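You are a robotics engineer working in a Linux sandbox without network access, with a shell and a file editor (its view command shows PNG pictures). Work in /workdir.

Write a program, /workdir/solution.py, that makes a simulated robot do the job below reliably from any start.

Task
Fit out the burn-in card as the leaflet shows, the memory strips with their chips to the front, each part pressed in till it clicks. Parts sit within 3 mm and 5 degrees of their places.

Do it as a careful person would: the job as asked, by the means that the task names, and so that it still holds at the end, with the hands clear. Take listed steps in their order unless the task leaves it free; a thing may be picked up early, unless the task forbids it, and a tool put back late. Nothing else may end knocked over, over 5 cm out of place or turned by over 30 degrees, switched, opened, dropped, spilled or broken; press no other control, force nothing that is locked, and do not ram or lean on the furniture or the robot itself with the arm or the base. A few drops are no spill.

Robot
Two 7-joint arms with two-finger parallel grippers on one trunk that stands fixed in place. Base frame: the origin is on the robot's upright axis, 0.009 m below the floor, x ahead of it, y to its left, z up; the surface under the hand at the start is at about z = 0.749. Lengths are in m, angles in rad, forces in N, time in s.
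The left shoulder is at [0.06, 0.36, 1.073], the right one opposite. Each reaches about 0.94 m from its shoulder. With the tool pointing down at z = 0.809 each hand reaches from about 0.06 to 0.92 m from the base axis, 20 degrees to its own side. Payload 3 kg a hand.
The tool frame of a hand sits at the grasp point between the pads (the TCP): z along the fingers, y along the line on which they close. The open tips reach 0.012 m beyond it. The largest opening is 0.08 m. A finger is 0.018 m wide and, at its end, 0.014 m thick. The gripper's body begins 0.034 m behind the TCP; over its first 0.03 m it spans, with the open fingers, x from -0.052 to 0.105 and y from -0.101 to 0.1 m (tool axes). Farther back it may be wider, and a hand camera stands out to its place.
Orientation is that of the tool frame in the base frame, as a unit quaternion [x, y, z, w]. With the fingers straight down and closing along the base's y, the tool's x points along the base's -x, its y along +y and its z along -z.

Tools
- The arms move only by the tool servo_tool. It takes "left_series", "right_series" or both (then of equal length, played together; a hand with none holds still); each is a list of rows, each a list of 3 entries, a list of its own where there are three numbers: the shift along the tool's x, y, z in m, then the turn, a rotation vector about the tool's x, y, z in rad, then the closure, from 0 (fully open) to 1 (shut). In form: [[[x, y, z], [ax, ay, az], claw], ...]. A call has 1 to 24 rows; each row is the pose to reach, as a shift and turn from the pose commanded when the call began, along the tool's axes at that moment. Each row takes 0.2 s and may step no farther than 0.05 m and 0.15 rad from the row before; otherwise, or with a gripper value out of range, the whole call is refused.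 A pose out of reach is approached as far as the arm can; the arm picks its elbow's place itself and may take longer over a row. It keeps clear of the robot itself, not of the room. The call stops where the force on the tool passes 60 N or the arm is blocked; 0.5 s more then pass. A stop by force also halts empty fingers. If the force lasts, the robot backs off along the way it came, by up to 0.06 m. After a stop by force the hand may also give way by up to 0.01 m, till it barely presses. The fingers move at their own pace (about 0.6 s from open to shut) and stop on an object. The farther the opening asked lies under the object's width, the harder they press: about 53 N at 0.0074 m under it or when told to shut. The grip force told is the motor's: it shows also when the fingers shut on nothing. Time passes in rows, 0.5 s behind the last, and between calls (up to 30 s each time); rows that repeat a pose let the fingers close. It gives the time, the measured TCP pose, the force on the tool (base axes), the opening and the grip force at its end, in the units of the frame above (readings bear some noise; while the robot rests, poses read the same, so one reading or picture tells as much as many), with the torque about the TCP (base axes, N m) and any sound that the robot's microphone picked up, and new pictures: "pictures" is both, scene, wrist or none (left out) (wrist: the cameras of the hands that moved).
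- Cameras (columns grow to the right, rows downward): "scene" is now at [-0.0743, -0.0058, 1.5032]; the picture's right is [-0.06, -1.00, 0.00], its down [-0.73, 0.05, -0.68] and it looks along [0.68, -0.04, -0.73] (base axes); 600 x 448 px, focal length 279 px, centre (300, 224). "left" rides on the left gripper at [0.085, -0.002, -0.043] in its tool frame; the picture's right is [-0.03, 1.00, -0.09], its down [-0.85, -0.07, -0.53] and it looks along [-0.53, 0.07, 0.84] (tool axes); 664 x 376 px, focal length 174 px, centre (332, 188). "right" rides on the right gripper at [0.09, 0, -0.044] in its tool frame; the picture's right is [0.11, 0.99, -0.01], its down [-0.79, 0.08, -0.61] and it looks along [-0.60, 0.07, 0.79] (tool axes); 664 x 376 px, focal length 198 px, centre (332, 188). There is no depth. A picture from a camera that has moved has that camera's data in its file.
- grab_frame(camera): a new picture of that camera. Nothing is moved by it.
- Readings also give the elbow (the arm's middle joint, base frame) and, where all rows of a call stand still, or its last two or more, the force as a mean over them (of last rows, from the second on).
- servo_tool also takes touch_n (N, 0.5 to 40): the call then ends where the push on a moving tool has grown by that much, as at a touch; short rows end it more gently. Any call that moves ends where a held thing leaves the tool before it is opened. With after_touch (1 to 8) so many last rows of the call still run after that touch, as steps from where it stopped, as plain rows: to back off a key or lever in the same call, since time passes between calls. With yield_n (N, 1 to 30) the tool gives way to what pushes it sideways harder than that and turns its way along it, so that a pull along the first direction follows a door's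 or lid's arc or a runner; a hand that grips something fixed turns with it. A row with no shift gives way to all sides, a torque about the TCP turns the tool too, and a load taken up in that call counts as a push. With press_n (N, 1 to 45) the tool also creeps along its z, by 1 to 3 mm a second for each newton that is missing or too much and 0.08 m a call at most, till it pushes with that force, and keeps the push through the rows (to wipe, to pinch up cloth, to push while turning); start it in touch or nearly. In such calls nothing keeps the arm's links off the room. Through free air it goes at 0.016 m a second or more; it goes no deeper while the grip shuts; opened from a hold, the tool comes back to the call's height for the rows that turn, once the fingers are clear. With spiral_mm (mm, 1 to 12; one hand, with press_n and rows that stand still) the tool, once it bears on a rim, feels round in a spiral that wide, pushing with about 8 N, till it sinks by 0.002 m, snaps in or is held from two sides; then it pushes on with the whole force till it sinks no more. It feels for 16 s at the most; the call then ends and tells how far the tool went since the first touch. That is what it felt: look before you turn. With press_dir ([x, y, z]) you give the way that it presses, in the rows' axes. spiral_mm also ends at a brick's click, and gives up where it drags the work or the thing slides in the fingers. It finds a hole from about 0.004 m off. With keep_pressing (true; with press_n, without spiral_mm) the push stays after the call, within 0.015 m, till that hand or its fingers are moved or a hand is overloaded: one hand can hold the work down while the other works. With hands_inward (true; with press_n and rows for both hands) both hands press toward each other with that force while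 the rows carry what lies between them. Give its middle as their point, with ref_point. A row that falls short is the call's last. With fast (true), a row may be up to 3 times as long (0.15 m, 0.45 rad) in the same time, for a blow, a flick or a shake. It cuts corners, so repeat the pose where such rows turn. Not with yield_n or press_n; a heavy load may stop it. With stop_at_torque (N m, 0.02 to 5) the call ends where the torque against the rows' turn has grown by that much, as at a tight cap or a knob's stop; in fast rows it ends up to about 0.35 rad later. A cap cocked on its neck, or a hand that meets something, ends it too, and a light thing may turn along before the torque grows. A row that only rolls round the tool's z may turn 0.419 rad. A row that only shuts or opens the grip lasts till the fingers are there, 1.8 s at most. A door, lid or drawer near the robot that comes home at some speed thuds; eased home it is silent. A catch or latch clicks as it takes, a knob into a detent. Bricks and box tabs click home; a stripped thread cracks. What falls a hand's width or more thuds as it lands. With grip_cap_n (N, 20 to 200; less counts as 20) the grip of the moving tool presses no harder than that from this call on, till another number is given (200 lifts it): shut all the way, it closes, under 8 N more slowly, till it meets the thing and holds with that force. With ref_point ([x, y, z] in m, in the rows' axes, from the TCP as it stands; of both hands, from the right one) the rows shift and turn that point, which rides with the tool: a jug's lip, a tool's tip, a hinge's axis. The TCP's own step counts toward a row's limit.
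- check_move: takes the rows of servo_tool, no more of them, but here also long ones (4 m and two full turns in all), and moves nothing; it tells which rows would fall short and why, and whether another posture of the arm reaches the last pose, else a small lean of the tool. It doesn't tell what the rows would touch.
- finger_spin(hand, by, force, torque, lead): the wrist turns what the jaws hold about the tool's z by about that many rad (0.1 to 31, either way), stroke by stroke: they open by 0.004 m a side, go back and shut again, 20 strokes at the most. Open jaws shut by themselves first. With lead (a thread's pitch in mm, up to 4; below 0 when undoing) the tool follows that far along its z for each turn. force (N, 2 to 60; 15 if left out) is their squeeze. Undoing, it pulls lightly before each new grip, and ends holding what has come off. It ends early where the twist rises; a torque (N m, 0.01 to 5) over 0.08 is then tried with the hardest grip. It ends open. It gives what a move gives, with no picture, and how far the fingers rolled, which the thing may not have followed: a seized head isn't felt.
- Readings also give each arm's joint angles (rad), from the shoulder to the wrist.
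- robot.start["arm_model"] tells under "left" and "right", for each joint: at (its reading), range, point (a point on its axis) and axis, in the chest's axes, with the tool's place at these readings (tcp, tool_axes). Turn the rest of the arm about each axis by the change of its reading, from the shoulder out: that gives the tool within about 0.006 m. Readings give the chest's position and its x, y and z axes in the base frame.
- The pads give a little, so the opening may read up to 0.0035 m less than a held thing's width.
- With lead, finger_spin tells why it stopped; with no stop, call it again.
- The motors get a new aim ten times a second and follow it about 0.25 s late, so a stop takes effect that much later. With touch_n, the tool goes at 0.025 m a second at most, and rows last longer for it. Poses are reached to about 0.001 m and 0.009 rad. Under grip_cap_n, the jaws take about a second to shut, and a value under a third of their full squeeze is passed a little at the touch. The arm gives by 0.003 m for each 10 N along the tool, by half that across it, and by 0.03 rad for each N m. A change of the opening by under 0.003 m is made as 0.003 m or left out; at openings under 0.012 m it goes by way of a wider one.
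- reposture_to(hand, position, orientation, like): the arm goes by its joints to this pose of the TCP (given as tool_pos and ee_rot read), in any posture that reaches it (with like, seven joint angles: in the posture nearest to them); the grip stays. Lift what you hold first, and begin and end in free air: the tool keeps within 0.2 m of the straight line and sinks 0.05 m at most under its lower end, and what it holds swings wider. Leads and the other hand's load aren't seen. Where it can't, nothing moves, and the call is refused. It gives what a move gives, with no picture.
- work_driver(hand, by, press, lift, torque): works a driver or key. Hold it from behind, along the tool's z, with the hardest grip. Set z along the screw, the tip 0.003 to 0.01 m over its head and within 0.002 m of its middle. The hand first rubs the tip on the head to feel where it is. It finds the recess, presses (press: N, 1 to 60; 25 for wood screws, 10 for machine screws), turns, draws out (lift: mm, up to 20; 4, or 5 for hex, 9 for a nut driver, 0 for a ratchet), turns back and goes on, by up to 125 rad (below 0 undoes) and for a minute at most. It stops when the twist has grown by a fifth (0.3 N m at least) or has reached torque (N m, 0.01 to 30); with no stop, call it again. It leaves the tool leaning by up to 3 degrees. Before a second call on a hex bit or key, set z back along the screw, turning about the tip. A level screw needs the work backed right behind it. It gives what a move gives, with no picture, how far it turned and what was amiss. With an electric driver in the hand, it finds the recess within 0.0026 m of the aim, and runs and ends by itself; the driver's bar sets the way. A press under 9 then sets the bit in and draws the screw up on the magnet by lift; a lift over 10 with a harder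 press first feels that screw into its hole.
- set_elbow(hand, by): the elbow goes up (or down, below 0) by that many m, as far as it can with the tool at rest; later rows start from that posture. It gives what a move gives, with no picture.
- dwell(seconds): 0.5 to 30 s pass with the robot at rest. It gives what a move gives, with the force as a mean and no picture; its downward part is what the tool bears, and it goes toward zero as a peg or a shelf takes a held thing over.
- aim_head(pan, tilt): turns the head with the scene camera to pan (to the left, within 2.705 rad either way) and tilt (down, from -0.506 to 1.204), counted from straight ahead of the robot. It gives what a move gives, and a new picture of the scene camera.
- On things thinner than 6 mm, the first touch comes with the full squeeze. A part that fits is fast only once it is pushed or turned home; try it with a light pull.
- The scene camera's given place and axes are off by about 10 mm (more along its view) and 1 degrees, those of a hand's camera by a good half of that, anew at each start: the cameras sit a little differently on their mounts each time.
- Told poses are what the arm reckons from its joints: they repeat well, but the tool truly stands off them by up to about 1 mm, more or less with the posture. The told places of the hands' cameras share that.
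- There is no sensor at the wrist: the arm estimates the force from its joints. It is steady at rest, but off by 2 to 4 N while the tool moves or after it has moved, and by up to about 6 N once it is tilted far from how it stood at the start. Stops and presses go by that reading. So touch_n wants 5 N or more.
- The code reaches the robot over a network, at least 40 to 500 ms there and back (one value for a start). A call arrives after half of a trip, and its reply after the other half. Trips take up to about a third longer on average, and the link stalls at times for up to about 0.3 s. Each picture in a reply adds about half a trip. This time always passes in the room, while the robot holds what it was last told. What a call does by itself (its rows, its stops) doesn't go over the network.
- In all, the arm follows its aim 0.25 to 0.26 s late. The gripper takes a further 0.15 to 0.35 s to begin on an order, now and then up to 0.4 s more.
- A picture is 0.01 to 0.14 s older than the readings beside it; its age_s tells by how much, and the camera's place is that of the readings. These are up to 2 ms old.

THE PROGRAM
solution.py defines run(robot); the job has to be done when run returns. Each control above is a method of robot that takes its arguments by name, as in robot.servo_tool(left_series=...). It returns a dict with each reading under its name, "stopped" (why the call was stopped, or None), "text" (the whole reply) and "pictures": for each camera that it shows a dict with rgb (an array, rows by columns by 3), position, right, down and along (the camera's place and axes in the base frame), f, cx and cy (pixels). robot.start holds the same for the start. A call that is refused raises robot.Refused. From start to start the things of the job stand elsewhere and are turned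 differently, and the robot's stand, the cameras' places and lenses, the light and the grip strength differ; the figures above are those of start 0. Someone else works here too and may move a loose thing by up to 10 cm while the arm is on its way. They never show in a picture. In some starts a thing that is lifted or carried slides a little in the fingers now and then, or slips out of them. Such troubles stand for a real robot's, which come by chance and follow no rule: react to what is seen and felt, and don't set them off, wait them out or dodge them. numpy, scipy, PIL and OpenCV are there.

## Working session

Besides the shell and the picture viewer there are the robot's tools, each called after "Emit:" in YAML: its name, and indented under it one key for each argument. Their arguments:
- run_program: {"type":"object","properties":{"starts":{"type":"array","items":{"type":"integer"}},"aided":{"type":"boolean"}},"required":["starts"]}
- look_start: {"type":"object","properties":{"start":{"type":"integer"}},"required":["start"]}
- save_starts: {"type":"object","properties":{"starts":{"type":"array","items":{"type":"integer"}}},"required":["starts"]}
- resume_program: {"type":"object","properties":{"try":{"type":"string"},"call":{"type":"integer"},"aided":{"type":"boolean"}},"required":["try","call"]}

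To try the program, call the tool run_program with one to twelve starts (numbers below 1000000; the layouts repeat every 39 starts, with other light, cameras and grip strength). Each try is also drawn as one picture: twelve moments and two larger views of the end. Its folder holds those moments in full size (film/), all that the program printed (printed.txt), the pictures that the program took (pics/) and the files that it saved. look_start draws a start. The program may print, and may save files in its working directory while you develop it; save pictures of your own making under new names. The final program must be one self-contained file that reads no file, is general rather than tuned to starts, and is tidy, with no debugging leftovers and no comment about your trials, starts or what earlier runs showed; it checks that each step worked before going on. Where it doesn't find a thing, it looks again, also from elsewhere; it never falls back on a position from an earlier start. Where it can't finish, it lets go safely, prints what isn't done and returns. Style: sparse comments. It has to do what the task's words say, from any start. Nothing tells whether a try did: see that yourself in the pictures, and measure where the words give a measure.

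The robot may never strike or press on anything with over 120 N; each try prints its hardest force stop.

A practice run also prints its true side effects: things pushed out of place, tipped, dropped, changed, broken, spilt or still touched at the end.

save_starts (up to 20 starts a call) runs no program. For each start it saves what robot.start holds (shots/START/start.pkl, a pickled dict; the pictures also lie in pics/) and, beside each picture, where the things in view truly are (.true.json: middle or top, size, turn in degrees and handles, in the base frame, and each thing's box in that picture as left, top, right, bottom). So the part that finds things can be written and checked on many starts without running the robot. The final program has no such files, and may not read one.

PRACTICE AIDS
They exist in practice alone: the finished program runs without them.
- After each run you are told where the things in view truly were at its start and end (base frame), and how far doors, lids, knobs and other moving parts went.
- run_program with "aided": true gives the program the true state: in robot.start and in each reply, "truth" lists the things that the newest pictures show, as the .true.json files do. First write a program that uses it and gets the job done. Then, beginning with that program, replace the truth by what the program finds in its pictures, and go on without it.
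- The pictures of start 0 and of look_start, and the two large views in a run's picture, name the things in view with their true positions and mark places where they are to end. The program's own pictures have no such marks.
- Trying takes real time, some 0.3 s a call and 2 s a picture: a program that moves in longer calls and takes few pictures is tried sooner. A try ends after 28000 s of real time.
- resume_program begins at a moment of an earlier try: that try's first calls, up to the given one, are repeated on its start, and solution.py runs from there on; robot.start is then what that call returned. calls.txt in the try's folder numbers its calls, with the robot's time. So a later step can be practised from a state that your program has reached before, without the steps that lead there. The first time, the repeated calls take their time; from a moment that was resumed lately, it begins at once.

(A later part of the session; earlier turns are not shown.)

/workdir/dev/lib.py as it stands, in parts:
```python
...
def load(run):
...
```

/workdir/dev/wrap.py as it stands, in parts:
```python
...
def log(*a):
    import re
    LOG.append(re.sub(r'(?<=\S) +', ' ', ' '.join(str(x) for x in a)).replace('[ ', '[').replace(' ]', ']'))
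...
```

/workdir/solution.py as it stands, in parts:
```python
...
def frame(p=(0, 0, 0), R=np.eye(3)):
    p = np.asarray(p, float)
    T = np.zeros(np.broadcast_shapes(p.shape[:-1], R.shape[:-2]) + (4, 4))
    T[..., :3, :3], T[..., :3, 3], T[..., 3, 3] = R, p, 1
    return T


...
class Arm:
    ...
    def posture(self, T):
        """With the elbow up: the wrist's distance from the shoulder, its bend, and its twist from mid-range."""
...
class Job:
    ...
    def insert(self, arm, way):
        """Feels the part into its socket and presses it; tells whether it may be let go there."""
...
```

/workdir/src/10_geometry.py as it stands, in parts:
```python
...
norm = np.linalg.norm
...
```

```bash
cd /workdir && ls runs | tail -8; r=$(ls -d runs/*_start2 | tail -1); grep -v "push\|^leads\|^holder" $r/log.txt | cut -c1-150 | head -150
```

```text
020_start0
020_start3
021_start1
021_start3
022_start2
022_start3
022_start4
022_start5
None None t 0.0
card like 0.68
cal right 10 [697.85 -39.96 748.11] 0.9441 0.62 [-6.12 0.07 -5.13 0.06 -0.17 0.57]
cal left 10 [696.61 -41.21 748.75] 0.9442 0.56 [2.8 4.87 -2.59 0.17 -0.62 -0.5]
strip (-22, 70, 8.1) t 112.7
  strip [-0.7 0.8 1.9 -0. 0. 179.9] 0.44 off [-0.2 -0.8 0.3] yaw 0 tilt 3/0
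  strip [0.1 1.1 1.9 0. -0. 0.3] 0.48 off [-1.2 0.9 0.2] yaw -0 tilt 3/0
  strip [-0.5 0.8 1.8 0. 0. -179.9] 0.59 off [-0.6 0.9 0.3] yaw -0 tilt 3/0
  strip [-0.4 0.8 1.9 0. 0. 179.9] 0.45 off [-0.6 -0. 0.3] yaw 0 tilt 3/0
  pick right 2.7 w 2 tilt 10 grip [1.39 0. 7.88] off [-0.6 0.9 0.3] yaw -0 tilt 3/0
  confirm [-0.35 -0.43 -0.04 -0.23] 0.59
  down False 0.0 [0.4 0.3 1.8]
  closed 2.3 2.2 26.6 [0.3 -0.9 4.]
  change 0.0
  seat cost [1.08]
  track [-0.56 0.21 -0.26 0.08] [0.54 0.54 0.54]
  track [-0.04 0.1 0.23 0.01] [0.48 0.49 0.48]
  touch (0, 0) [-0.5 -0.1 5.4 0.1 -0. 0.] [0.3 -1.1 0.4] off [-0.5 -0.4 0.1] yaw -0 tilt 1/0
  heard snap
  pressed True [-0.4 -0.3 -0.1 0.2 -0.1 0.1]
  fitted off [-1. -0.4 0.5] yaw -0 tilt 1/0
strip (-22, 45, 8.1) t 275.8
  strip [0. -1. 1.9 0. -0. 0.2] 0.64 off [-0.6 0.8 0.3] yaw -0 tilt 4/0
  strip [-0.9 1.1 1.9 -0. 0. 180.] 0.46 off [-0.8 0.6 0.2] yaw 0 tilt 4/0
  strip [-0. 0. 1.9 -0. -0. 179.7] 0.52 off [-1.2 0.6 0.3] yaw 0 tilt 3/0
  pick left 2.3 w 2 tilt 10 grip [-1.74 0. 9.85] off [-0.6 0.8 0.3] yaw -0 tilt 4/0
  confirm [0.26 -0.59 -0.01 0.81] 0.36
  down False 0.0 [1.3 0.4 2.7]
  closed 2.3 2.2 27.0 [1.1 0.6 2.7]
  change 0.0
  seat cost [1.16]
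  track [0.29 -0.48 0.13 0.13] [0.4 0.4 0.39]
  track [0.03 -0.05 -0.16 0.02] [0.43 0.43 0.43]
  touch (0, 0) [-0.5 -0.3 3.8 -0.2 -0.2 -0.3] [0.4 0.5 -1.7] off [-0.2 1.1 -0.2] yaw 1 tilt 1/0
  heard snap
  pressed True [-0.5 -0.4 0.5 -0.2 -0.3 -0.3]
  fitted off [-0.7 0.7 0.6] yaw 0 tilt 1/0
strip (-22, 20, 8.1) t 358.6
  strip [0.9 0.7 -0.2 -0. -0. -0.6] 0.51 off [-0.8 0.9 0.3] yaw 0 tilt 3/0
  strip [-0.8 0.1 -0.1 0. 0. -179.9] 0.55 off [-1.2 0.7 0.2] yaw 0 tilt 4/0
  pick left 3.0 w 2 tilt 10 grip [-2.38 0. 13.49] off [-0.8 0.9 0.3] yaw 0 tilt 3/0
  confirm [-0.23 0.72 0. -0.17] 0.37
  down False 0.0 [-0.9 -1. 2.4]
  closed 2.3 2.0 27.2 [-1. -1. 2.3]
  change 0.0
  seat cost [1.07]
  track [-0.13 0.02 0.03 -0.14] [0.41 0.41 0.41]
  track [0.18 -0.15 0.11 0.03] [0.36 0.36 0.37]
  touch (0, 0) [0.2 0.1 3.9 -0.1 0. -0.2] [-2. -1.4 6.2] off [-1.3 0.6 -0.5] yaw -0 tilt 0/0
  heard snap
  pressed True [-0.1 0.2 0.2 -0.3 0. -0.2]
  fitted off [-1.1 0.7 0.4] yaw 1 tilt 1/0
strip (-22, -5, 8.1) t 429.0
  strip [-1.3 0.6 1.9 -0. -0. 179.9] 0.45 off [-0.5 1.3 0.2] yaw 0 tilt 1/0
  pick left 2.7 w 2 tilt 0 grip [0. 0. 14.5] off [-0.5 1.3 0.2] yaw 0 tilt 1/0
  confirm [0.28 -0.28 -0.02 0.33] 0.57
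  down False 0.0 [-0.8 0. 2.2]
  closed 2.3 2.0 26.5 [-0.6 -0.2 2.5]
  change 0.0053
  seat cost [0.84]
  track [-0. 0.78 0.06 0.09] [0.39 0.39 0.4]
  track [0.13 -0.23 0.05 0.01] [0.36 0.36 0.36]
  heard snap
  touch (0, 0) [0.1 -0.2 1. -0.5 0. -0.2] [0.5 -4.9 3.9] off [-0.7 1.3 0.3] yaw 1 tilt 0/0
  pressed True [0.1 -0.2 1. -0.5 0. -0.2]
  fitted off [-0.6 1. 1.3] yaw 0 tilt 1/0
relay (83, 60, 7.3) t 504.3
  reposture left [-0.24 0.06 -0.04 2.26 -0.1 1.16 -0.23]
   -> [-0.24 0.05 -0.04 2.27 -0.1 1.16 -0.22]
  locate [847.79 -36.83 742.3] 0.78 off [-0.7 -0.2 -0.4] yaw 0 tilt 90/92
  pick right 16.2 rough w 29 tilt 30 grip [1.39 6.79 -4.05] off [-0.7 -0.2 -0.4] yaw 0 tilt 90/92
  confirm [-0.58 -0.4 0.03 0.14] 0.78
  down True 0.5 [0.6 -0.2 1.4]
  closed 29.4 28.6 26.9 [1.1 -0.2 0.5]
TROUBLE it has to be laid in the open first
relay (83, 60, 7.3) t 563.3
  locate [451.49 -18.81 742.] 0.72 off [-1.1 -0.2 0.] yaw 0 tilt 90/90
  pick left 4.8 w 22 tilt 20 grip [0. -6.54 1.88] off [-1.1 -0.2 0.] yaw 0 tilt 90/90
  confirm [-0.85 -0.04 -0.02 0.33] 0.8
  down True 0.6 [-0.7 0.1 1.2]
  closed 21.5 20.9 27.3 [-0.6 -0.2 2.2]
  seat cost [inf inf]
  meeting [25. -60. 90.] [None, 1.1, None, None, 1.1, None] [0. 0. 5.5] [0. 0. -1.]
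  offer left [-0.7 1. -0. -0.5 0.1 0.1] 0.94 off [-0.8 0.5 -1.2] yaw -1 tilt 56/56
  taker 1.1 w 15 [0. 0. 5.5] [0. 0. -1.]
  closed 15.3 14.3 26.4 [-1.5 -0.7 0.7]
  seat cost [0.94 2.79]
  track [0.27 1.26 -0.22 -0.13] [0.62 0.62 0.59]
  track [-0.07 0.15 -0.21 0.11] [0.54 0.55 0.54]
  touch (0, 0) [-0.2 0.8 5.4 0.2 -0.1 -0.] [0.2 0.4 -0.2] off [-0.7 -0.6 -2.1] yaw -1 tilt 0/0
  touch (0, -1.2) [-0.9 1.1 5.6 0.2 -0.1 -0.] [0.7 -0.7 -1.2] off [-1. 0.1 -1.3] yaw -1 tilt 0/0
  touch (0, 1.2) [0.7 1. 5.3 0.2 0. 0.2] [-0.5 -0.9 -1.1] off [-0.6 -0.8 -2.] yaw -1 tilt 0/0
  touch (1.2, 0) [0.1 0.4 2.9 0.2 -0.2 -0.] [1.3 -1.5 4.2] off [-0. -0.2 -1.6] yaw -1 tilt 0/0
  heard snap
  pressed True [-0.1 0.2 1.8 -0. -0.5 -0.]
  fitted off [-0.9 0.2 0.3] yaw 0 tilt 0/0
fuse (83, 22, 7.8) t 724.1
  locate [537.16 -55.17 735.94] 0.75 off [-0.3 -0.5 0.1] yaw 1 tilt 87/90
  pick left 10.5 w 17 tilt 0 grip [0. -10. 0.] off [-0.3 -0.5 0.1] yaw 1 tilt 87/90
  confirm [-0.76 -0.13 0.06 0.11] 0.62
  down True 0.9 [0. -0.6 -0.3]
  closed 17.2 16.7 26.8 [-0.2 -0.5 -0.3]
  seat cost [inf inf]
  offers [None, None, None, None, None, None] 0
TROUBLE it can't be fitted as it is held
fuse (83, 22, 7.8) t 780.3
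  locate [474.07 -17.47 736.68] 0.73 off [-0.8 0.1 -0.5] yaw 0 tilt 87/87
  pick left 8.9 w 17 tilt 3 grip [0. -11.2 -10.] off [-0.8 0.1 -0.5] yaw 0 tilt 87/87
  confirm [-0.53 0.03 0.02 0.13] 0.63
  down True -0.0 [0.6 -0.5 1.4]
  closed 17.2 15.8 27.0 [0.7 -0.5 1.3]
  seat cost [inf inf]
  meeting [-35. 60. 55.] [3.3, 2.0, None, 3.3, 2.0, None] [0. 0. 12.8] [0. 0. -1.]
  offer left [0.1 0.5 -0.9 1.5 1.1 2.8] 0.84 off [-1.1 -0.3 -1.2] yaw 3 tilt 44/46
  taker 1.5 w 4 [0. 0. 11.2] [0. 0. -1.]
  closed 4.2 4.2 26.9 [-2.1 -0.4 1.3]
  seat cost [1.14 3.09]
  reposture left [-1.34 0.1 1.07 2.27 -0.19 1.17 -0.15]
   -> [-0.24 0.05 -0.04 2.27 -0.1 1.16 -0.22]
  track [0.2 -0.61 0.33 -0.1] [0.5 0.49 0.5]
  track [0.13 0.12 -0.06 0.07] [0.48 0.48 0.48]
  touch (0, 0) [-0.8 1.1 1.8 0.3 0.1 -0.3] [0. 3. 4.2] off [0.5 -0.7 -1.1] yaw -0 tilt 3/0
  heard snap
  pressed True [-0.3 1.3 0.4 0.4 0. -0.4]
  fitted off [-0.3 0.4 -0.3] yaw -0 tilt 0/0
fuse (83, -5, 7.8) t 912.6
  locate [654.32 -228.8 753.12] 0.26 off [63.7 111.8 1.7] yaw 82 tilt 0/180
  locate [814.78 -124.25 743.39] 0.39 off [-95. 6.1 12.3] yaw 32 tilt 0/138
  locate [860. -41.96 756.29] 0.01 off [-140.1 -74.3 4.1] yaw 57 tilt 0/40
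TROUBLE it wasn't found where a hand can take it
fuse (83, -5, 7.8) t 978.3
  reposture right [0.26 0.07 -0.54 2.27 -0.07 1.16 -0.25]
   -> [-0. 0.06 -0.28 2.26 -0.09 1.17 -0.23]
  locate [557.28 -74.04 736.69] 0.69 off [-0.8 -0.8 0.] yaw 1 tilt 87/77
  pick left 9.5 w 17 tilt 3 grip [0. -11.58 -8.11] off [-0.8 -0.8 0.] yaw 1 tilt 87/77
  confirm [0.68 -1.55 0.17 0.09] 0.73
  down True 0.6 [-0.2 -1.1 0.7]
  closed 17.2 15.8 26.7 [-0.1 -1.2 0.5]
  seat cost [inf inf]
  meeting [0. 0. 55.] [3.5, None, None, 3.5, None, None] [0. 2.22 12.61] [0. -0.17 -0.98]
  offer left [0.8 0. -0.4 -2.4 4.8 1.9] 0.77 off [-0.3 0.5 -0.4] yaw -0 tilt 45/40
  taker 3.5 w 17 [0. 2.22 12.61] [0. -0.17 -0.98]
  closed 17.2 16.7 27.7 [2.7 0.4 1.3]
  seat cost [2.48 3.28]
  reposture left [-1.43 0.12 1.17 2.26 -0.21 1.18 -0.13]
   -> [-0.35 0.05 0.07 2.27 -0.11 1.17 -0.21]
  track [0.22 -0.25 0. -0.01] [0.5 0.51 0.52]
  track [0.04 0.07 0.16 -0.] [0.45 0.46 0.48]
  touch (0, 0) [0.3 0.4 2.2 0.1 0.2 0.2] [1.4 0.2 3.1] off [-0.3 -0. -0.6] yaw -3 tilt 5/0
  heard snap
```

```bash
cd /workdir && r=$(ls -d runs/*_start2 | tail -1); grep -v "push\|^leads\|^holder\|reposture\|   ->" $r/log.txt | cut -c1-140 | sed -n 143,260p; cat $r/printed.txt
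```

```text
  pressed True [0.6 0.6 0.3 -0. 0. 0.2]
  fitted off [-1.1 0.3 -0.5] yaw -1 tilt 0/0
flash (-76, -52, 7.3) t 1187.2
  locate [485.22 -202.41 748.83] 0.83 off [-0.2 -0.6 -0.2] yaw 0 tilt 0/0
  pick left 1.8 w 25 tilt 10 grip [-0.96 0. 5.42] off [-0.2 -0.6 -0.2] yaw 0 tilt 0/0
  confirm [-0.48 0.39 -0.1 0.23] 0.7
  down False 0.0 [-0.4 -0.4 1.2]
  closed 25.4 25.3 27.1 [-0.5 -0.5 1.4]
  seat cost [2.44 0.93]
  track [0.24 -0.63 -0.34 0.26] [0.41 0.41 0.42]
  track [-0.05 -0.04 0.36 -0.04] [0.39 0.37 0.38]
  touch (0, 0) [0.1 -0.5 3.5 -0.1 -0.4 -0.1] [-2.4 0.7 4.9] off [-0.2 1.2 -0.4] yaw 0 tilt 1/0
  heard snap
  pressed True [-0.5 -0.7 -0.3 -0.3 -0.4 -0.1]
  fitted off [-1. -0.3 -0.9] yaw 0 tilt 0/0
flash (-26, -52, 7.3) t 1264.1
  locate [650.6 -218.45 754.68] 0.79 off [-0.6 0.4 -1.1] yaw 0 tilt 0/0
  pick right 4.0 w 25 tilt 0 grip [0. 0. 11.2] off [-0.6 0.4 -1.1] yaw 0 tilt 0/0
  confirm [-0.14 -0.04 0. 0.06] 0.83
  down False 0.0 [-1.1 1.7 1.3]
  closed 25.4 24.6 27.1 [-1.1 1.8 1.4]
  change 0.0
  seat cost [inf 2.05]
  track [-0.44 0.5 0.12 -0.25] [0.5 0.51 0.5]
  track [0.07 0.01 -0.17 0.04] [0.47 0.48 0.48]
  touch (0, 0) [3.1 -0.6 5.4 -0.1 0.3 0.2] [0.5 0.1 -0.5] off [-0.5 0.8 -0.3] yaw 0 tilt 0/0
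  touch (0, -1.2) [-0.2 -0.3 1.5 0.1 0.1 0.2] [1.5 -1. 3.3] off [-0.2 0.4 -0.4] yaw -1 tilt 0/0
  heard snap
  pressed True [-0.2 -0.5 0.3 0. 0. 0.2]
  fitted off [-0.5 -0.8 -0.9] yaw 1 tilt 0/0
sink (24, -52, 5.9) t 1348.6
  locate [850.21 75.15 744.83] 0.5 off [-2.2 -2.1 0.2] yaw 1 tilt 0/9
  locate [641.53 -201.24 753.09] 0.14 off [206.5 274.2 -8.1] yaw -31 tilt 0/90
TROUBLE it wasn't found where a hand can take it
sink (24, -52, 5.9) t 1424.9
  locate [851.89 75.19 746.3] 0.59 off [-3.9 -2.2 -1.3] yaw 1 tilt 0/0
  pick left 10.2 w 26 tilt 20 grip [-4.96 0. 13.63] off [-3.9 -2.2 -1.3] yaw 1 tilt 0/0
  confirm [-0.33 0.56 -0. 0.45] 0.65
  down False 0.0 [0.9 -0.2 0.]
  closed 26.4 25.3 26.7 [1. -0.2 0.1]
  seat cost [3.71 inf]
  track [-0.11 -0.46 -0.19 0.28] [0.34 0.34 0.34]
  heard thud
  lost at [483. 401. 1069.]
TROUBLE it slipped out of the fingers
sink (24, -52, 5.9) t 1580.5
  heard thud, thud
  locate [470.95 394.09 759.58] 0.0 off [100. 6.9 -751.6] yaw 4 tilt 90/118
  locate [691.67 -44.11 765.16] 0.28 off [-120.7 445.1 -757.2] yaw 31 tilt 90/42
TROUBLE it wasn't found where a hand can take it
sink (24, -52, 5.9) t 1628.5
  locate [767.13 5.49 747.78] 0.22 off [-196.1 395.5 -739.8] yaw 31 tilt 90/18
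TROUBLE it wasn't found where a hand can take it
link (77, -36, 9.5) t 1734.1
  locate [825.63 -129.26 739.19] 0.8 off [-0.9 -0.2 -0.2] yaw 0 tilt 90/90
  pick right 9.2 w 27 tilt 10 grip [0. 8.11 -11.58] off [-0.9 -0.2 -0.2] yaw 0 tilt 90/90
  confirm [-0.2 -0.07 -0.13 -0.05] 0.9
  down True 1.4 [-0.3 1.8 2.3]
  closed 27.3 26.4 26.5 [-0.3 1.7 2.2]
  seat cost [inf inf]
  meeting [-35. 0. 55.] [None, None, None, 2.4, None, None] [0. 4. 12.8] [0. 0. -1.]
  offer right [0.7 -0.6 3.6 -1.2 -6.3 1.3] 0.73 off [0.4 -2.9 -1.] yaw 2 tilt 52/56
  taker 2.1 w 27 [0. -1.99 11.72] [0. -0.17 -0.98]
  closed 27.3 26.4 27.2 [-1.3 0.2 0.3]
  seat cost [3.1 1.3]
  track [-0.74 0.25 0.25 0.41] [0.4 0.39 0.33]
  track [-0.03 -0.14 0.28 -0.05] [0.37 0.37 0.37]
  touch (0, 0) [-0.1 0.6 7.1 -0.1 0.2 -0.1] [-0.4 -0.3 -0.1] off [-0.2 0.1 -1.8] yaw 0 tilt 4/0
  heard snap
  pressed True [-0. 0.9 1.4 0.1 -0. -0.2]
  fitted off [-0.4 0.7 -0.7] yaw 0 tilt 4/0
link (77, -64, 9.5) t 1941.8
  locate [562.8 -227.46 738.69] 0.83 off [-0.3 -0.3 0.3] yaw 1 tilt 90/90
  pick right 8.0 w 27 tilt 10 grip [0. -9.29 -11.79] off [-0.3 -0.3 0.3] yaw 1 tilt 90/90
  confirm [0.13 -0.21 -0.15 -0.27] 0.9
  down True 0.6 [-1.2 0.8 0.6]
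  closed 27.3 26.2 27.6 [-1.1 0.7 0.7]
  seat cost [inf inf]
  meeting [0. 0. 55.] [1.9, None, None, None, None, None] [0. 4. 11.2] [0. 0. -1.]
  offer right [-0.3 -0.2 -0.2 -0. -0.4 0.5] 0.66 off [-0.4 0.5 0.2] yaw 0 tilt 36/36
  taker 1.9 w 27 [0. 4. 11.2] [0. 0. -1.]
  closed 27.3 26.4 27.0 [2.4 0.3 -0.6]
  seat cost [1.02 1.02]
  track [0.63 0.39 0.18 -0.11] [0.43 0.38 0.35]
  track [-0.13 -0.2 0.18 0.05] [0.38 0.38 0.35]
  touch (0, 0) [-0.8 0.3 3.6 -0. -0. -0.1] [1. 0.6 -0.8] off [0.5 0. 0.3] yaw 0 tilt 1/0
  heard snap
  pressed True [-0.7 0.1 -1.9 -0.1 -0.3 -0.]
  fitted off [-0.4 0.4 -2.] yaw 0 tilt 1/0
link (77, -64, 9.5) t 2062.9
fitted 11 calls 1363 pics 374 cpu 158 ['it has to be laid in the open first', "it can't be fitted as it is held", "it wasn't found where a hand can take it", "it wasn't found where a hand can take it", 'it slipped out of the fingers', "it wasn't found where a hand can take it", "it wasn't found where a hand can take it"]
```

```bash
cd /workdir && r=$(ls -d runs/*_start4 | tail -1); grep -v "push\|^leads\|^holder\|   ->\|track\|^  strip" $r/log.txt | cut -c1-250 | sed -n 20,95p
```

```text
  closed 2.4 2.2 24.0 [-1.6 -0.5 -1.3]
  change 0.001
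  seat cost [0.64]
  lost at [669. -38. 831.]
TROUBLE it slipped out of the fingers
strip (-22, 45, 8.1) t 345.1
  locate [624.53 -20.38 768.54] 0.36 off [44.6 -17.6 14.4] yaw 178 tilt 1/15
  pick left 2.5 w 2 tilt 0 grip [0. 0. 12.8] off [0.3 0.2 0.3] yaw 0 tilt 3/0
  confirm [-0.28 0.8 -0.03 0.32] 0.41
  down False 0.0 [0.3 1.1 -0.2]
  closed 2.4 2.1 23.6 [0.3 1.5 0.]
  change 0.0
  seat cost [0.68]
  heard snap
! left [440. -40. 866.] stopped in row 11 (left hand): the held thing left the tool; the commanded pose is now the measured one []
  held left [0.1 0.2 -0.5 -1.8 0.1 0.1] 0.8 off [-32.5 -66. -114.7] yaw -28 tilt 90/71
  seat cost [0.67]
  touch (0, 0) [1.3 -0.1 14.6 0.1 -0. 0.2] [-0.3 -1.7 -3.9] off [-2.1 -0.5 -14.7] yaw -0 tilt 1/0
  held left [-11.9 0.1 -1.5 -0.4 -3.9 -0.2] 0.14 off [-30.9 -63.1 -126.8] yaw -24 tilt 90/74
TROUBLE it can't be made out in the fingers
strip (-22, 45, 8.1) t 525.2
  pick left 0.8 w 2 tilt 0 grip [0. 0. 8.] off [-0.8 -0.1 0.9] yaw -0 tilt 1/0
  confirm [0.97 0.2 -0.03 0.57] 0.49
  down False 0.0 [-1. 0.9 0.3]
  closed 2.4 2.4 24.1 [-5.2 1.6 1.2]
  heard pop
  change 0.0
  seat cost [0.57]
  touch (0, 0) [-0.2 -0.2 4.2 0. 0.2 -0.2] [-3.2 0.2 1.3] off [-0.3 -0.2 1.] yaw -0 tilt 0/0
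  heard snap
  pressed True [-0.1 -0.4 -0.7 -0.1 0.1 -0.2]
  fitted off [-0.6 -0.4 0.2] yaw -0 tilt 1/0
strip (-22, 20, 8.1) t 617.0
  pick left 4.8 w 2 tilt 0 grip [0. 0. 16.] off [-0.2 -0.2 0.3] yaw 0 tilt 2/0
  confirm [0.08 0.06 0.01 0.11] 0.62
  down False 0.0 [0. 0.3 0.8]
  closed 2.4 2.0 23.7 [0. 0.4 0.8]
  change 0.0
  seat cost [0.73]
  touch (0, 0) [1.6 0.7 5.4 -0.2 -0.1 -0.1] [0. -0.4 -0.3] off [0.3 -0.3 0.5] yaw -0 tilt 0/0
  heard snap
  pressed True [0. -0.1 -0.7 -0.2 0.2 -0.1]
  fitted off [-0. -0.6 -0.1] yaw -0 tilt 2/0
strip (-22, -5, 8.1) t 695.8
  locate [679.96 -38.4 782.13] 0.48 off [-11. 0.4 -6.2] yaw -179 tilt 0/133
TROUBLE it wasn't found where a hand can take it
strip (-22, -5, 8.1) t 721.8
  reposture left [0.27 0.07 -0.56 2.26 -0.07 1.16 -0.25]
  locate [408.19 -118.09 746.79] 0.94 off [-0.2 0.1 0.1] yaw -0 tilt 90/90
  pick left 6.4 w 30 tilt 0 grip [45. 10. 0.] off [-0.2 0.1 0.1] yaw -0 tilt 90/90
  confirm [0.23 0.64 0.07 0.14] 0.93
  down True 1.0 [1.3 0. 1.5]
  closed 29.7 29.7 17.9 [1.6 0.1 3.1]
  seat cost [inf]
check 7 [397. 38. 123.] left hand would fall short: row 6, 7 (row 6: joint 5, 7 at its end (1 is at the shoulder); short by 0.016 m and 0.244 rad; no clea
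  meeting [25. 0. 70.] [None, None, None, None, 1.5, None] [-3.42 0. 9.4] [0.34 0. -0.94]
! left [488. -2. 832.] None ['left hand out of reach, approached as far as the arm can: row 12 (row 12: joint 5 at its end (1 is at the shoulder); short by 0.004 m and 0.035 rad)']
! left [488. -2. 832.] None ['left hand out of reach, approached as far as the arm can: row 4 (row 4: joint 5 at its end (1 is at the shoulder); short by 0.005 m and 0.017 rad)']
  reposture left [-1.69 0.63 1.52 2.21 -0.66 1.38 0.23]
! left [488. -2. 832.] None ['left hand out of reach, approached as far as the arm can: row 8 (row 8: joint 2, 5 at its end (1 is at the shoulder); short by 0.006 m and 0.017 rad)']
! left [488. -2. 832.] None ['left hand out of reach, approached as far as the arm can: row 4 (row 4: joint 2, 5 at its end (1 is at the shoulder); short by 0.006 m and 0.017 rad)']
TROUBLE the arm was held up
strip (-22, -5, 8.1) t 896.9
  reposture left [1.1 1.43 -1.73 2.17 1.04 1.78 -1.12]
  locate [399.2 -80.16 747.02] 0.94 off [-0.2 0.2 -0.1] yaw -0 tilt 90/90
  pick left 6.3 w 30 tilt 0 grip [45. 10. 0.] off [-0.2 0.2 -0.1] yaw -0 tilt 90/90
  confirm [-0.37 -0.31 0.15 0.26] 0.8
  down True 0.7 [-0.7 -0.5 0.3]
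  closed 29.7 29.7 19.4 [-1. -0.4 2.8]
  seat cost [inf]
check 7 [398. 38. 123.] left hand would fall short: row 5, 6, 7 (row 5: joint 2, 7 at its end (1 is at the shoulder); short by 0.004 m and 0.471 rad; no c
  meeting [25. 0. 70.] [None, None, None, None, 1.5, None] [-3.42 0. 9.4] [0.34 0. -0.94]
! left [487. -3. 831.] None ['left hand out of reach, approached as far as the arm can: row 21 (row 21: joint 2, 5 at its end (1 is at the shoulder); short by 0.006 m and 0.017 rad)']
! left [487. -3. 831.] None ['left hand out of reach, approached as far as the arm can: row 4 (row 4: joint 2, 5 at its end (1 is at the shoulder); short by 0.007 m and 0.017 rad)']
  reposture left [1.14 1.19 -1.67 2.19 0.91 1.61 -1.03]
! left [487. -3. 831.] None ['left hand out of reach, approached as far as the arm can: row 2 (row 2: joint 2, 5 at its end (1 is at the shoulder); short by 0.003 m and 0.035 rad)']
```

```bash
cd /workdir && python3 - <<'E'
import re,glob,numpy as np
good,bad=[],[]
for f in glob.glob('runs/0[12]*/log.txt'):
    kind=None
    for l in open(f):
        m=re.match(r'(\w+) \(.*\) t ',l)
        if m: kind=m[1]
        m=re.match(r'  locate \[.*?\] ([\d.]+) off \[(.*?)\]',l)
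        if m:
            d=np.linalg.norm([float(x) for x in m[2].split()])
            (good if d<8 else bad).append((float(m[1]),kind,round(float(d),1)))
print(sorted(good)[:14]); print(sorted(bad)[-14:])
E
```

```text
[(0.43, 'flash', 3.8), (0.44, 'link', 3.2), (0.44, 'link', 3.4), (0.45, 'flash', 3.4), (0.45, 'flash', 3.6), (0.45, 'fuse', 2.8), (0.46, 'flash', 3.2), (0.46, 'flash', 3.7), (0.46, 'flash', 4.2), (0.47, 'flash', 1.7), (0.47, 'flash', 3.2), (0.47, 'flash', 3.3), (0.47, 'relay', 3.9), (0.48, 'flash', 3.7)]
[(0.36, 'strip', 50.1), (0.37, 'relay', 260.2), (0.37, 'relay', 260.2), (0.37, 'relay', 260.4), (0.38, 'sink', 267.8), (0.39, 'flash', 101.0), (0.39, 'fuse', 96.0), (0.39, 'link', 96.7), (0.39, 'relay', 393.3), (0.41, 'fuse', 97.0), (0.41, 'relay', 204.0), (0.48, 'strip', 12.6), (0.5, 'relay', 134.3), (0.73, 'link', 169.9)]
```

```bash
cd /workdir && cat dev/q.py | head -40; python3 - <<'E'
import pickle,numpy as np
np.set_printoptions(suppress=True,precision=2,linewidth=200)
s=pickle.load(open('shots/0/start.pkl','rb'))
for n in ('left','right'):
    m=s['arm_model'][n]
    print([j['range'] for j in (m['joints'] if 'joints' in m else m)])
E
```

```text
import pickle,sys,glob,numpy as np
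import cv2
r=sorted(glob.glob(f'/workdir/runs/*_start{sys.argv[1]}'))[-1]
Q=pickle.load(open(r+'/q.pkl','rb')); t=np.array([q[2] for q in Q])
im=np.full((640,1500,3),255,np.uint8)
cols=[(0,0,255),(0,160,0),(255,0,0),(0,0,0),(0,180,220),(200,0,200),(190,190,190)]
for a in (0,1):
    J=np.array([q[3+a] for q in Q])
    for v in range(-3,4): cv2.line(im,(0,160+320*a-v*50),(1500,160+320*a-v*50),(225,)*3 if v else (120,)*3)
    for k in (6,0,1,2,3,4,5): cv2.polylines(im,[np.c_[t/t[-1]*1500,160+320*a-J[:,k]*50].astype(np.int32)],False,cols[k],1,cv2.LINE_AA)
for s in range(0,int(t[-1]),200): cv2.putText(im,str(s),(int(s/t[-1]*1500),325),0,.4,(0,0,0))
cv2.imwrite('/workdir/v/a.png',im)Traceback (most recent call last):
  File "<stdin>", line 6, in <module>
TypeError: string indices must be integers, not 'str'
```

```bash
cd /workdir && r=$(ls -d runs/*_start4 | tail -1); grep -n -v "push\|^leads\|^holder\|track\|^  strip" $r/log.txt | cut -c1-200 | sed -n 98,125p
```

```text
128:   -> [-0.04 0.06 -0.24 2.27 -0.09 1.16 -0.23]
129:! left [487. -3. 831.] None ['left hand out of reach, approached as far as the arm can: row 2 (row 2: joint 2, 5 at its end (1 is at the shoulder); short by 0.003 m and 0.035 rad)']
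130:TROUBLE the arm was held up
131:strip (-22, -5, 8.1) t 1008.9
132:  reposture left [1.09 1.41 -1.72 2.16 1.04 1.77 -1.12]
133:   -> [-0.18 0.05 -0.09 2.27 -0.1 1.16 -0.23]
134:  locate [399.09 -80.34 747.19] 0.93 off [-0.1 0.3 -0.3] yaw 0 tilt 90/90
135:  pick left 7.8 w 30 tilt 0 grip [-45. 10. 0.] off [-0.1 0.3 -0.3] yaw 0 tilt 90/90
136:  confirm [-0.79 0.18 0.17 0.3] 0.85
137:  down True 0.7 [0.3 -0.5 1.9]
138:  closed 29.7 29.7 19.2 [-0.4 -0.2 4.3]
139:  seat cost [inf]
140:  meeting [0. 0. 70.] [None, 2.2, None, None, 2.2, None] [3.42 0. 9.4] [-0.34 0. -0.94]
141:! left [401. -21. 803.] None ['left hand out of reach, approached as far as the arm can: row 6 (row 6: joint 6, 7 at its end (1 is at the shoulder); short by 0.002 m and 0.122 rad)']
142:! left [401. -21. 803.] None ['left hand out of reach, approached as far as the arm can: row 3 (row 3: joint 6, 7 at its end (1 is at the shoulder); short by 0.004 m and 0.087 rad)']
143:  reposture left [-1.66 0.38 1.43 2.24 -0.45 1.26 0.05]
144:   -> [-0.25 0.05 -0.03 2.26 -0.1 1.16 -0.23]
145:  offer left [0.7 1.7 0.6 0.4 -0.2 -0.] 0.88 off [0.8 1.3 -0.6] yaw -0 tilt 57/57
146:  taker 2.2 w 2 [3.42 0. 9.4] [-0.34 0. -0.94]
147:! right [438. -48. 822.] stopped in row 2 (left hand): the held thing left the tool; the commanded pose is now the measured one []
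148:  closed 2.4 2.2 23.7 [1.6 -0.1 -1.5]
149:  seat cost [1.74]
152:  touch (0, 0) [0.1 0. 9.3 0.2 0.2 0.] [-1.5 -3.1 4.6] off [-0.4 0.8 -1.4] yaw 0 tilt 1/0
154:  heard snap
156:  pressed True [-0.3 0.1 1.4 -0.2 -0.1 0.1]
157:  fitted off [-0.4 0.9 -0.] yaw 0 tilt 1/0
158:relay (83, 60, 7.3) t 1167.8
160:  locate [686.47 -406.12 753.7] 0.84 off [0.3 0. -0.7] yaw 0 tilt 90/90
```

```bash
cd /workdir && cat > dev/post.py <<'E'
import pickle,glob,numpy as np,sys
sys.path.insert(0,'/workdir')
from solution import *
np.set_printoptions(suppress=True,precision=2,linewidth=200)
s=pickle.load(open('shots/0/start.pkl','rb'))
m=s['arm_model']['left']; print({k:(np.round(v,2).tolist()) for k,v in m.items() if k=='range'})
r=sorted(glob.glob('runs/*_start4'))[-1]
Q=pickle.load(open(r+'/q.pkl','rb'))
class A: pass
a=A(); a.shoulder=np.array([60,360,1073]); a.side=1
last=None
for q in Q:
    if 840<q[2]<900 or 1040<q[2]<1110:
        j=q[4]; T=frame(j[10:13]*1000,Rotation.from_quat(j[13:17]).as_matrix())
        if last is not None and norm(j[:7]-last)<.15: continue
        last=j[:7]
        print(q[0],round(q[2]),j[:7],T[:3,3].round(),T[:3,2],np.round(Arm.posture(a,T)))
E
python3 dev/post.py
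```

```text
{'range': [[-2.86, 2.86], [-1.73, 1.73], [-2.86, 2.86], [0.1, 3.04], [-2.86, 2.86], [-0.58, 3.12], [-3.65, 2.08]]}
555 845 [-0.17  0.06 -0.11  2.26 -0.1   1.16 -0.23] [490. 500. 960.] [-0.34 -0.   -0.94] [452.  67.  32.]
557 850 [ 0.78  0.58  0.23  2.05 -0.26  0.55  1.78] [ 370. -142.  799.] [ 0.  0. -1.] [507.  30. 138.]
571 872 [ 0.47  0.45  0.26  2.16 -2.51  0.21  1.63] [451. -46. 836.] [ 0.51 -0.4  -0.76] [496.   8. 116.]
572 875 [-0.7   1.19  1.18  2.4  -2.85  0.82  0.02] [487.  -3. 836.] [ 0.67 -0.51 -0.53] [435.  33. 119.]
574 882 [-1.75  0.84  1.64  2.45 -0.82  1.1  -0.02] [491. 396. 934.] [-0.11 -0.13 -0.99] [380.  47.   3.]
575 884 [-1.69  0.63  1.52  2.21 -0.66  1.38  0.23] [493. 500. 960.] [-0.34  0.   -0.94] [454.  67.  32.]
576 887 [-0.25  0.05 -0.03  2.27 -0.1   1.16 -0.22] [490. 500. 960.] [-0.34  0.   -0.94] [451.  67.  32.]
577 893 [ 1.51  0.34 -0.88  2.45  2.49  0.39 -3.62] [488. 102. 862.] [ 0.51 -0.46 -0.73] [ 416.   14. -178.]
578 896 [ 2.34  1.72 -1.21  2.4   2.85  0.84 -3.  ] [487.  -3. 838.] [ 0.67 -0.52 -0.53] [435.  33. 118.]
645 1044 [-0.18  0.05 -0.1   2.27 -0.1   1.16 -0.23] [490. 500. 960.] [-0.34 -0.   -0.94] [451.  67.  32.]
663 1072 [ 0.31  0.16  0.35  2.58 -0.    0.48 -2.06] [395.  86. 842.] [-0.09  0.   -1.  ] [360.  28. -77.]
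664 1075 [ 0.48  0.46  0.41  2.31 -0.42  0.45 -2.42] [362. -58. 801.] [-0.  0. -1.] [ 433.   23. -111.]
668 1082 [ 0.54  0.57  0.34  2.27 -0.51  0.37 -2.36] [362. -58. 758.] [-0.  0. -1.] [ 441.   18. -111.]
677 1096 [ 0.55  0.39  0.39  2.49  0.53 -0.03 -0.65] [379. -42. 816.] [ 0.09 -0.32 -0.94] [439.   8.  19.]
678 1102 [-0.33  1.01  1.17  2.54  0.63 -0.57  1.46] [397. -26. 816.] [ 0.16 -0.63 -0.76] [429.  20.  81.]
679 1103 [-0.4   1.06  1.16  2.57  0.47 -0.56  2.09] [403. -23. 816.] [ 0.16 -0.68 -0.72] [421.  26. 108.]
681 1110 [-1.76  0.33  1.58  2.38 -0.31  1.1   0.34] [481. 441. 943.] [-0.29 -0.09 -0.95] [417.  61.  48.]
```

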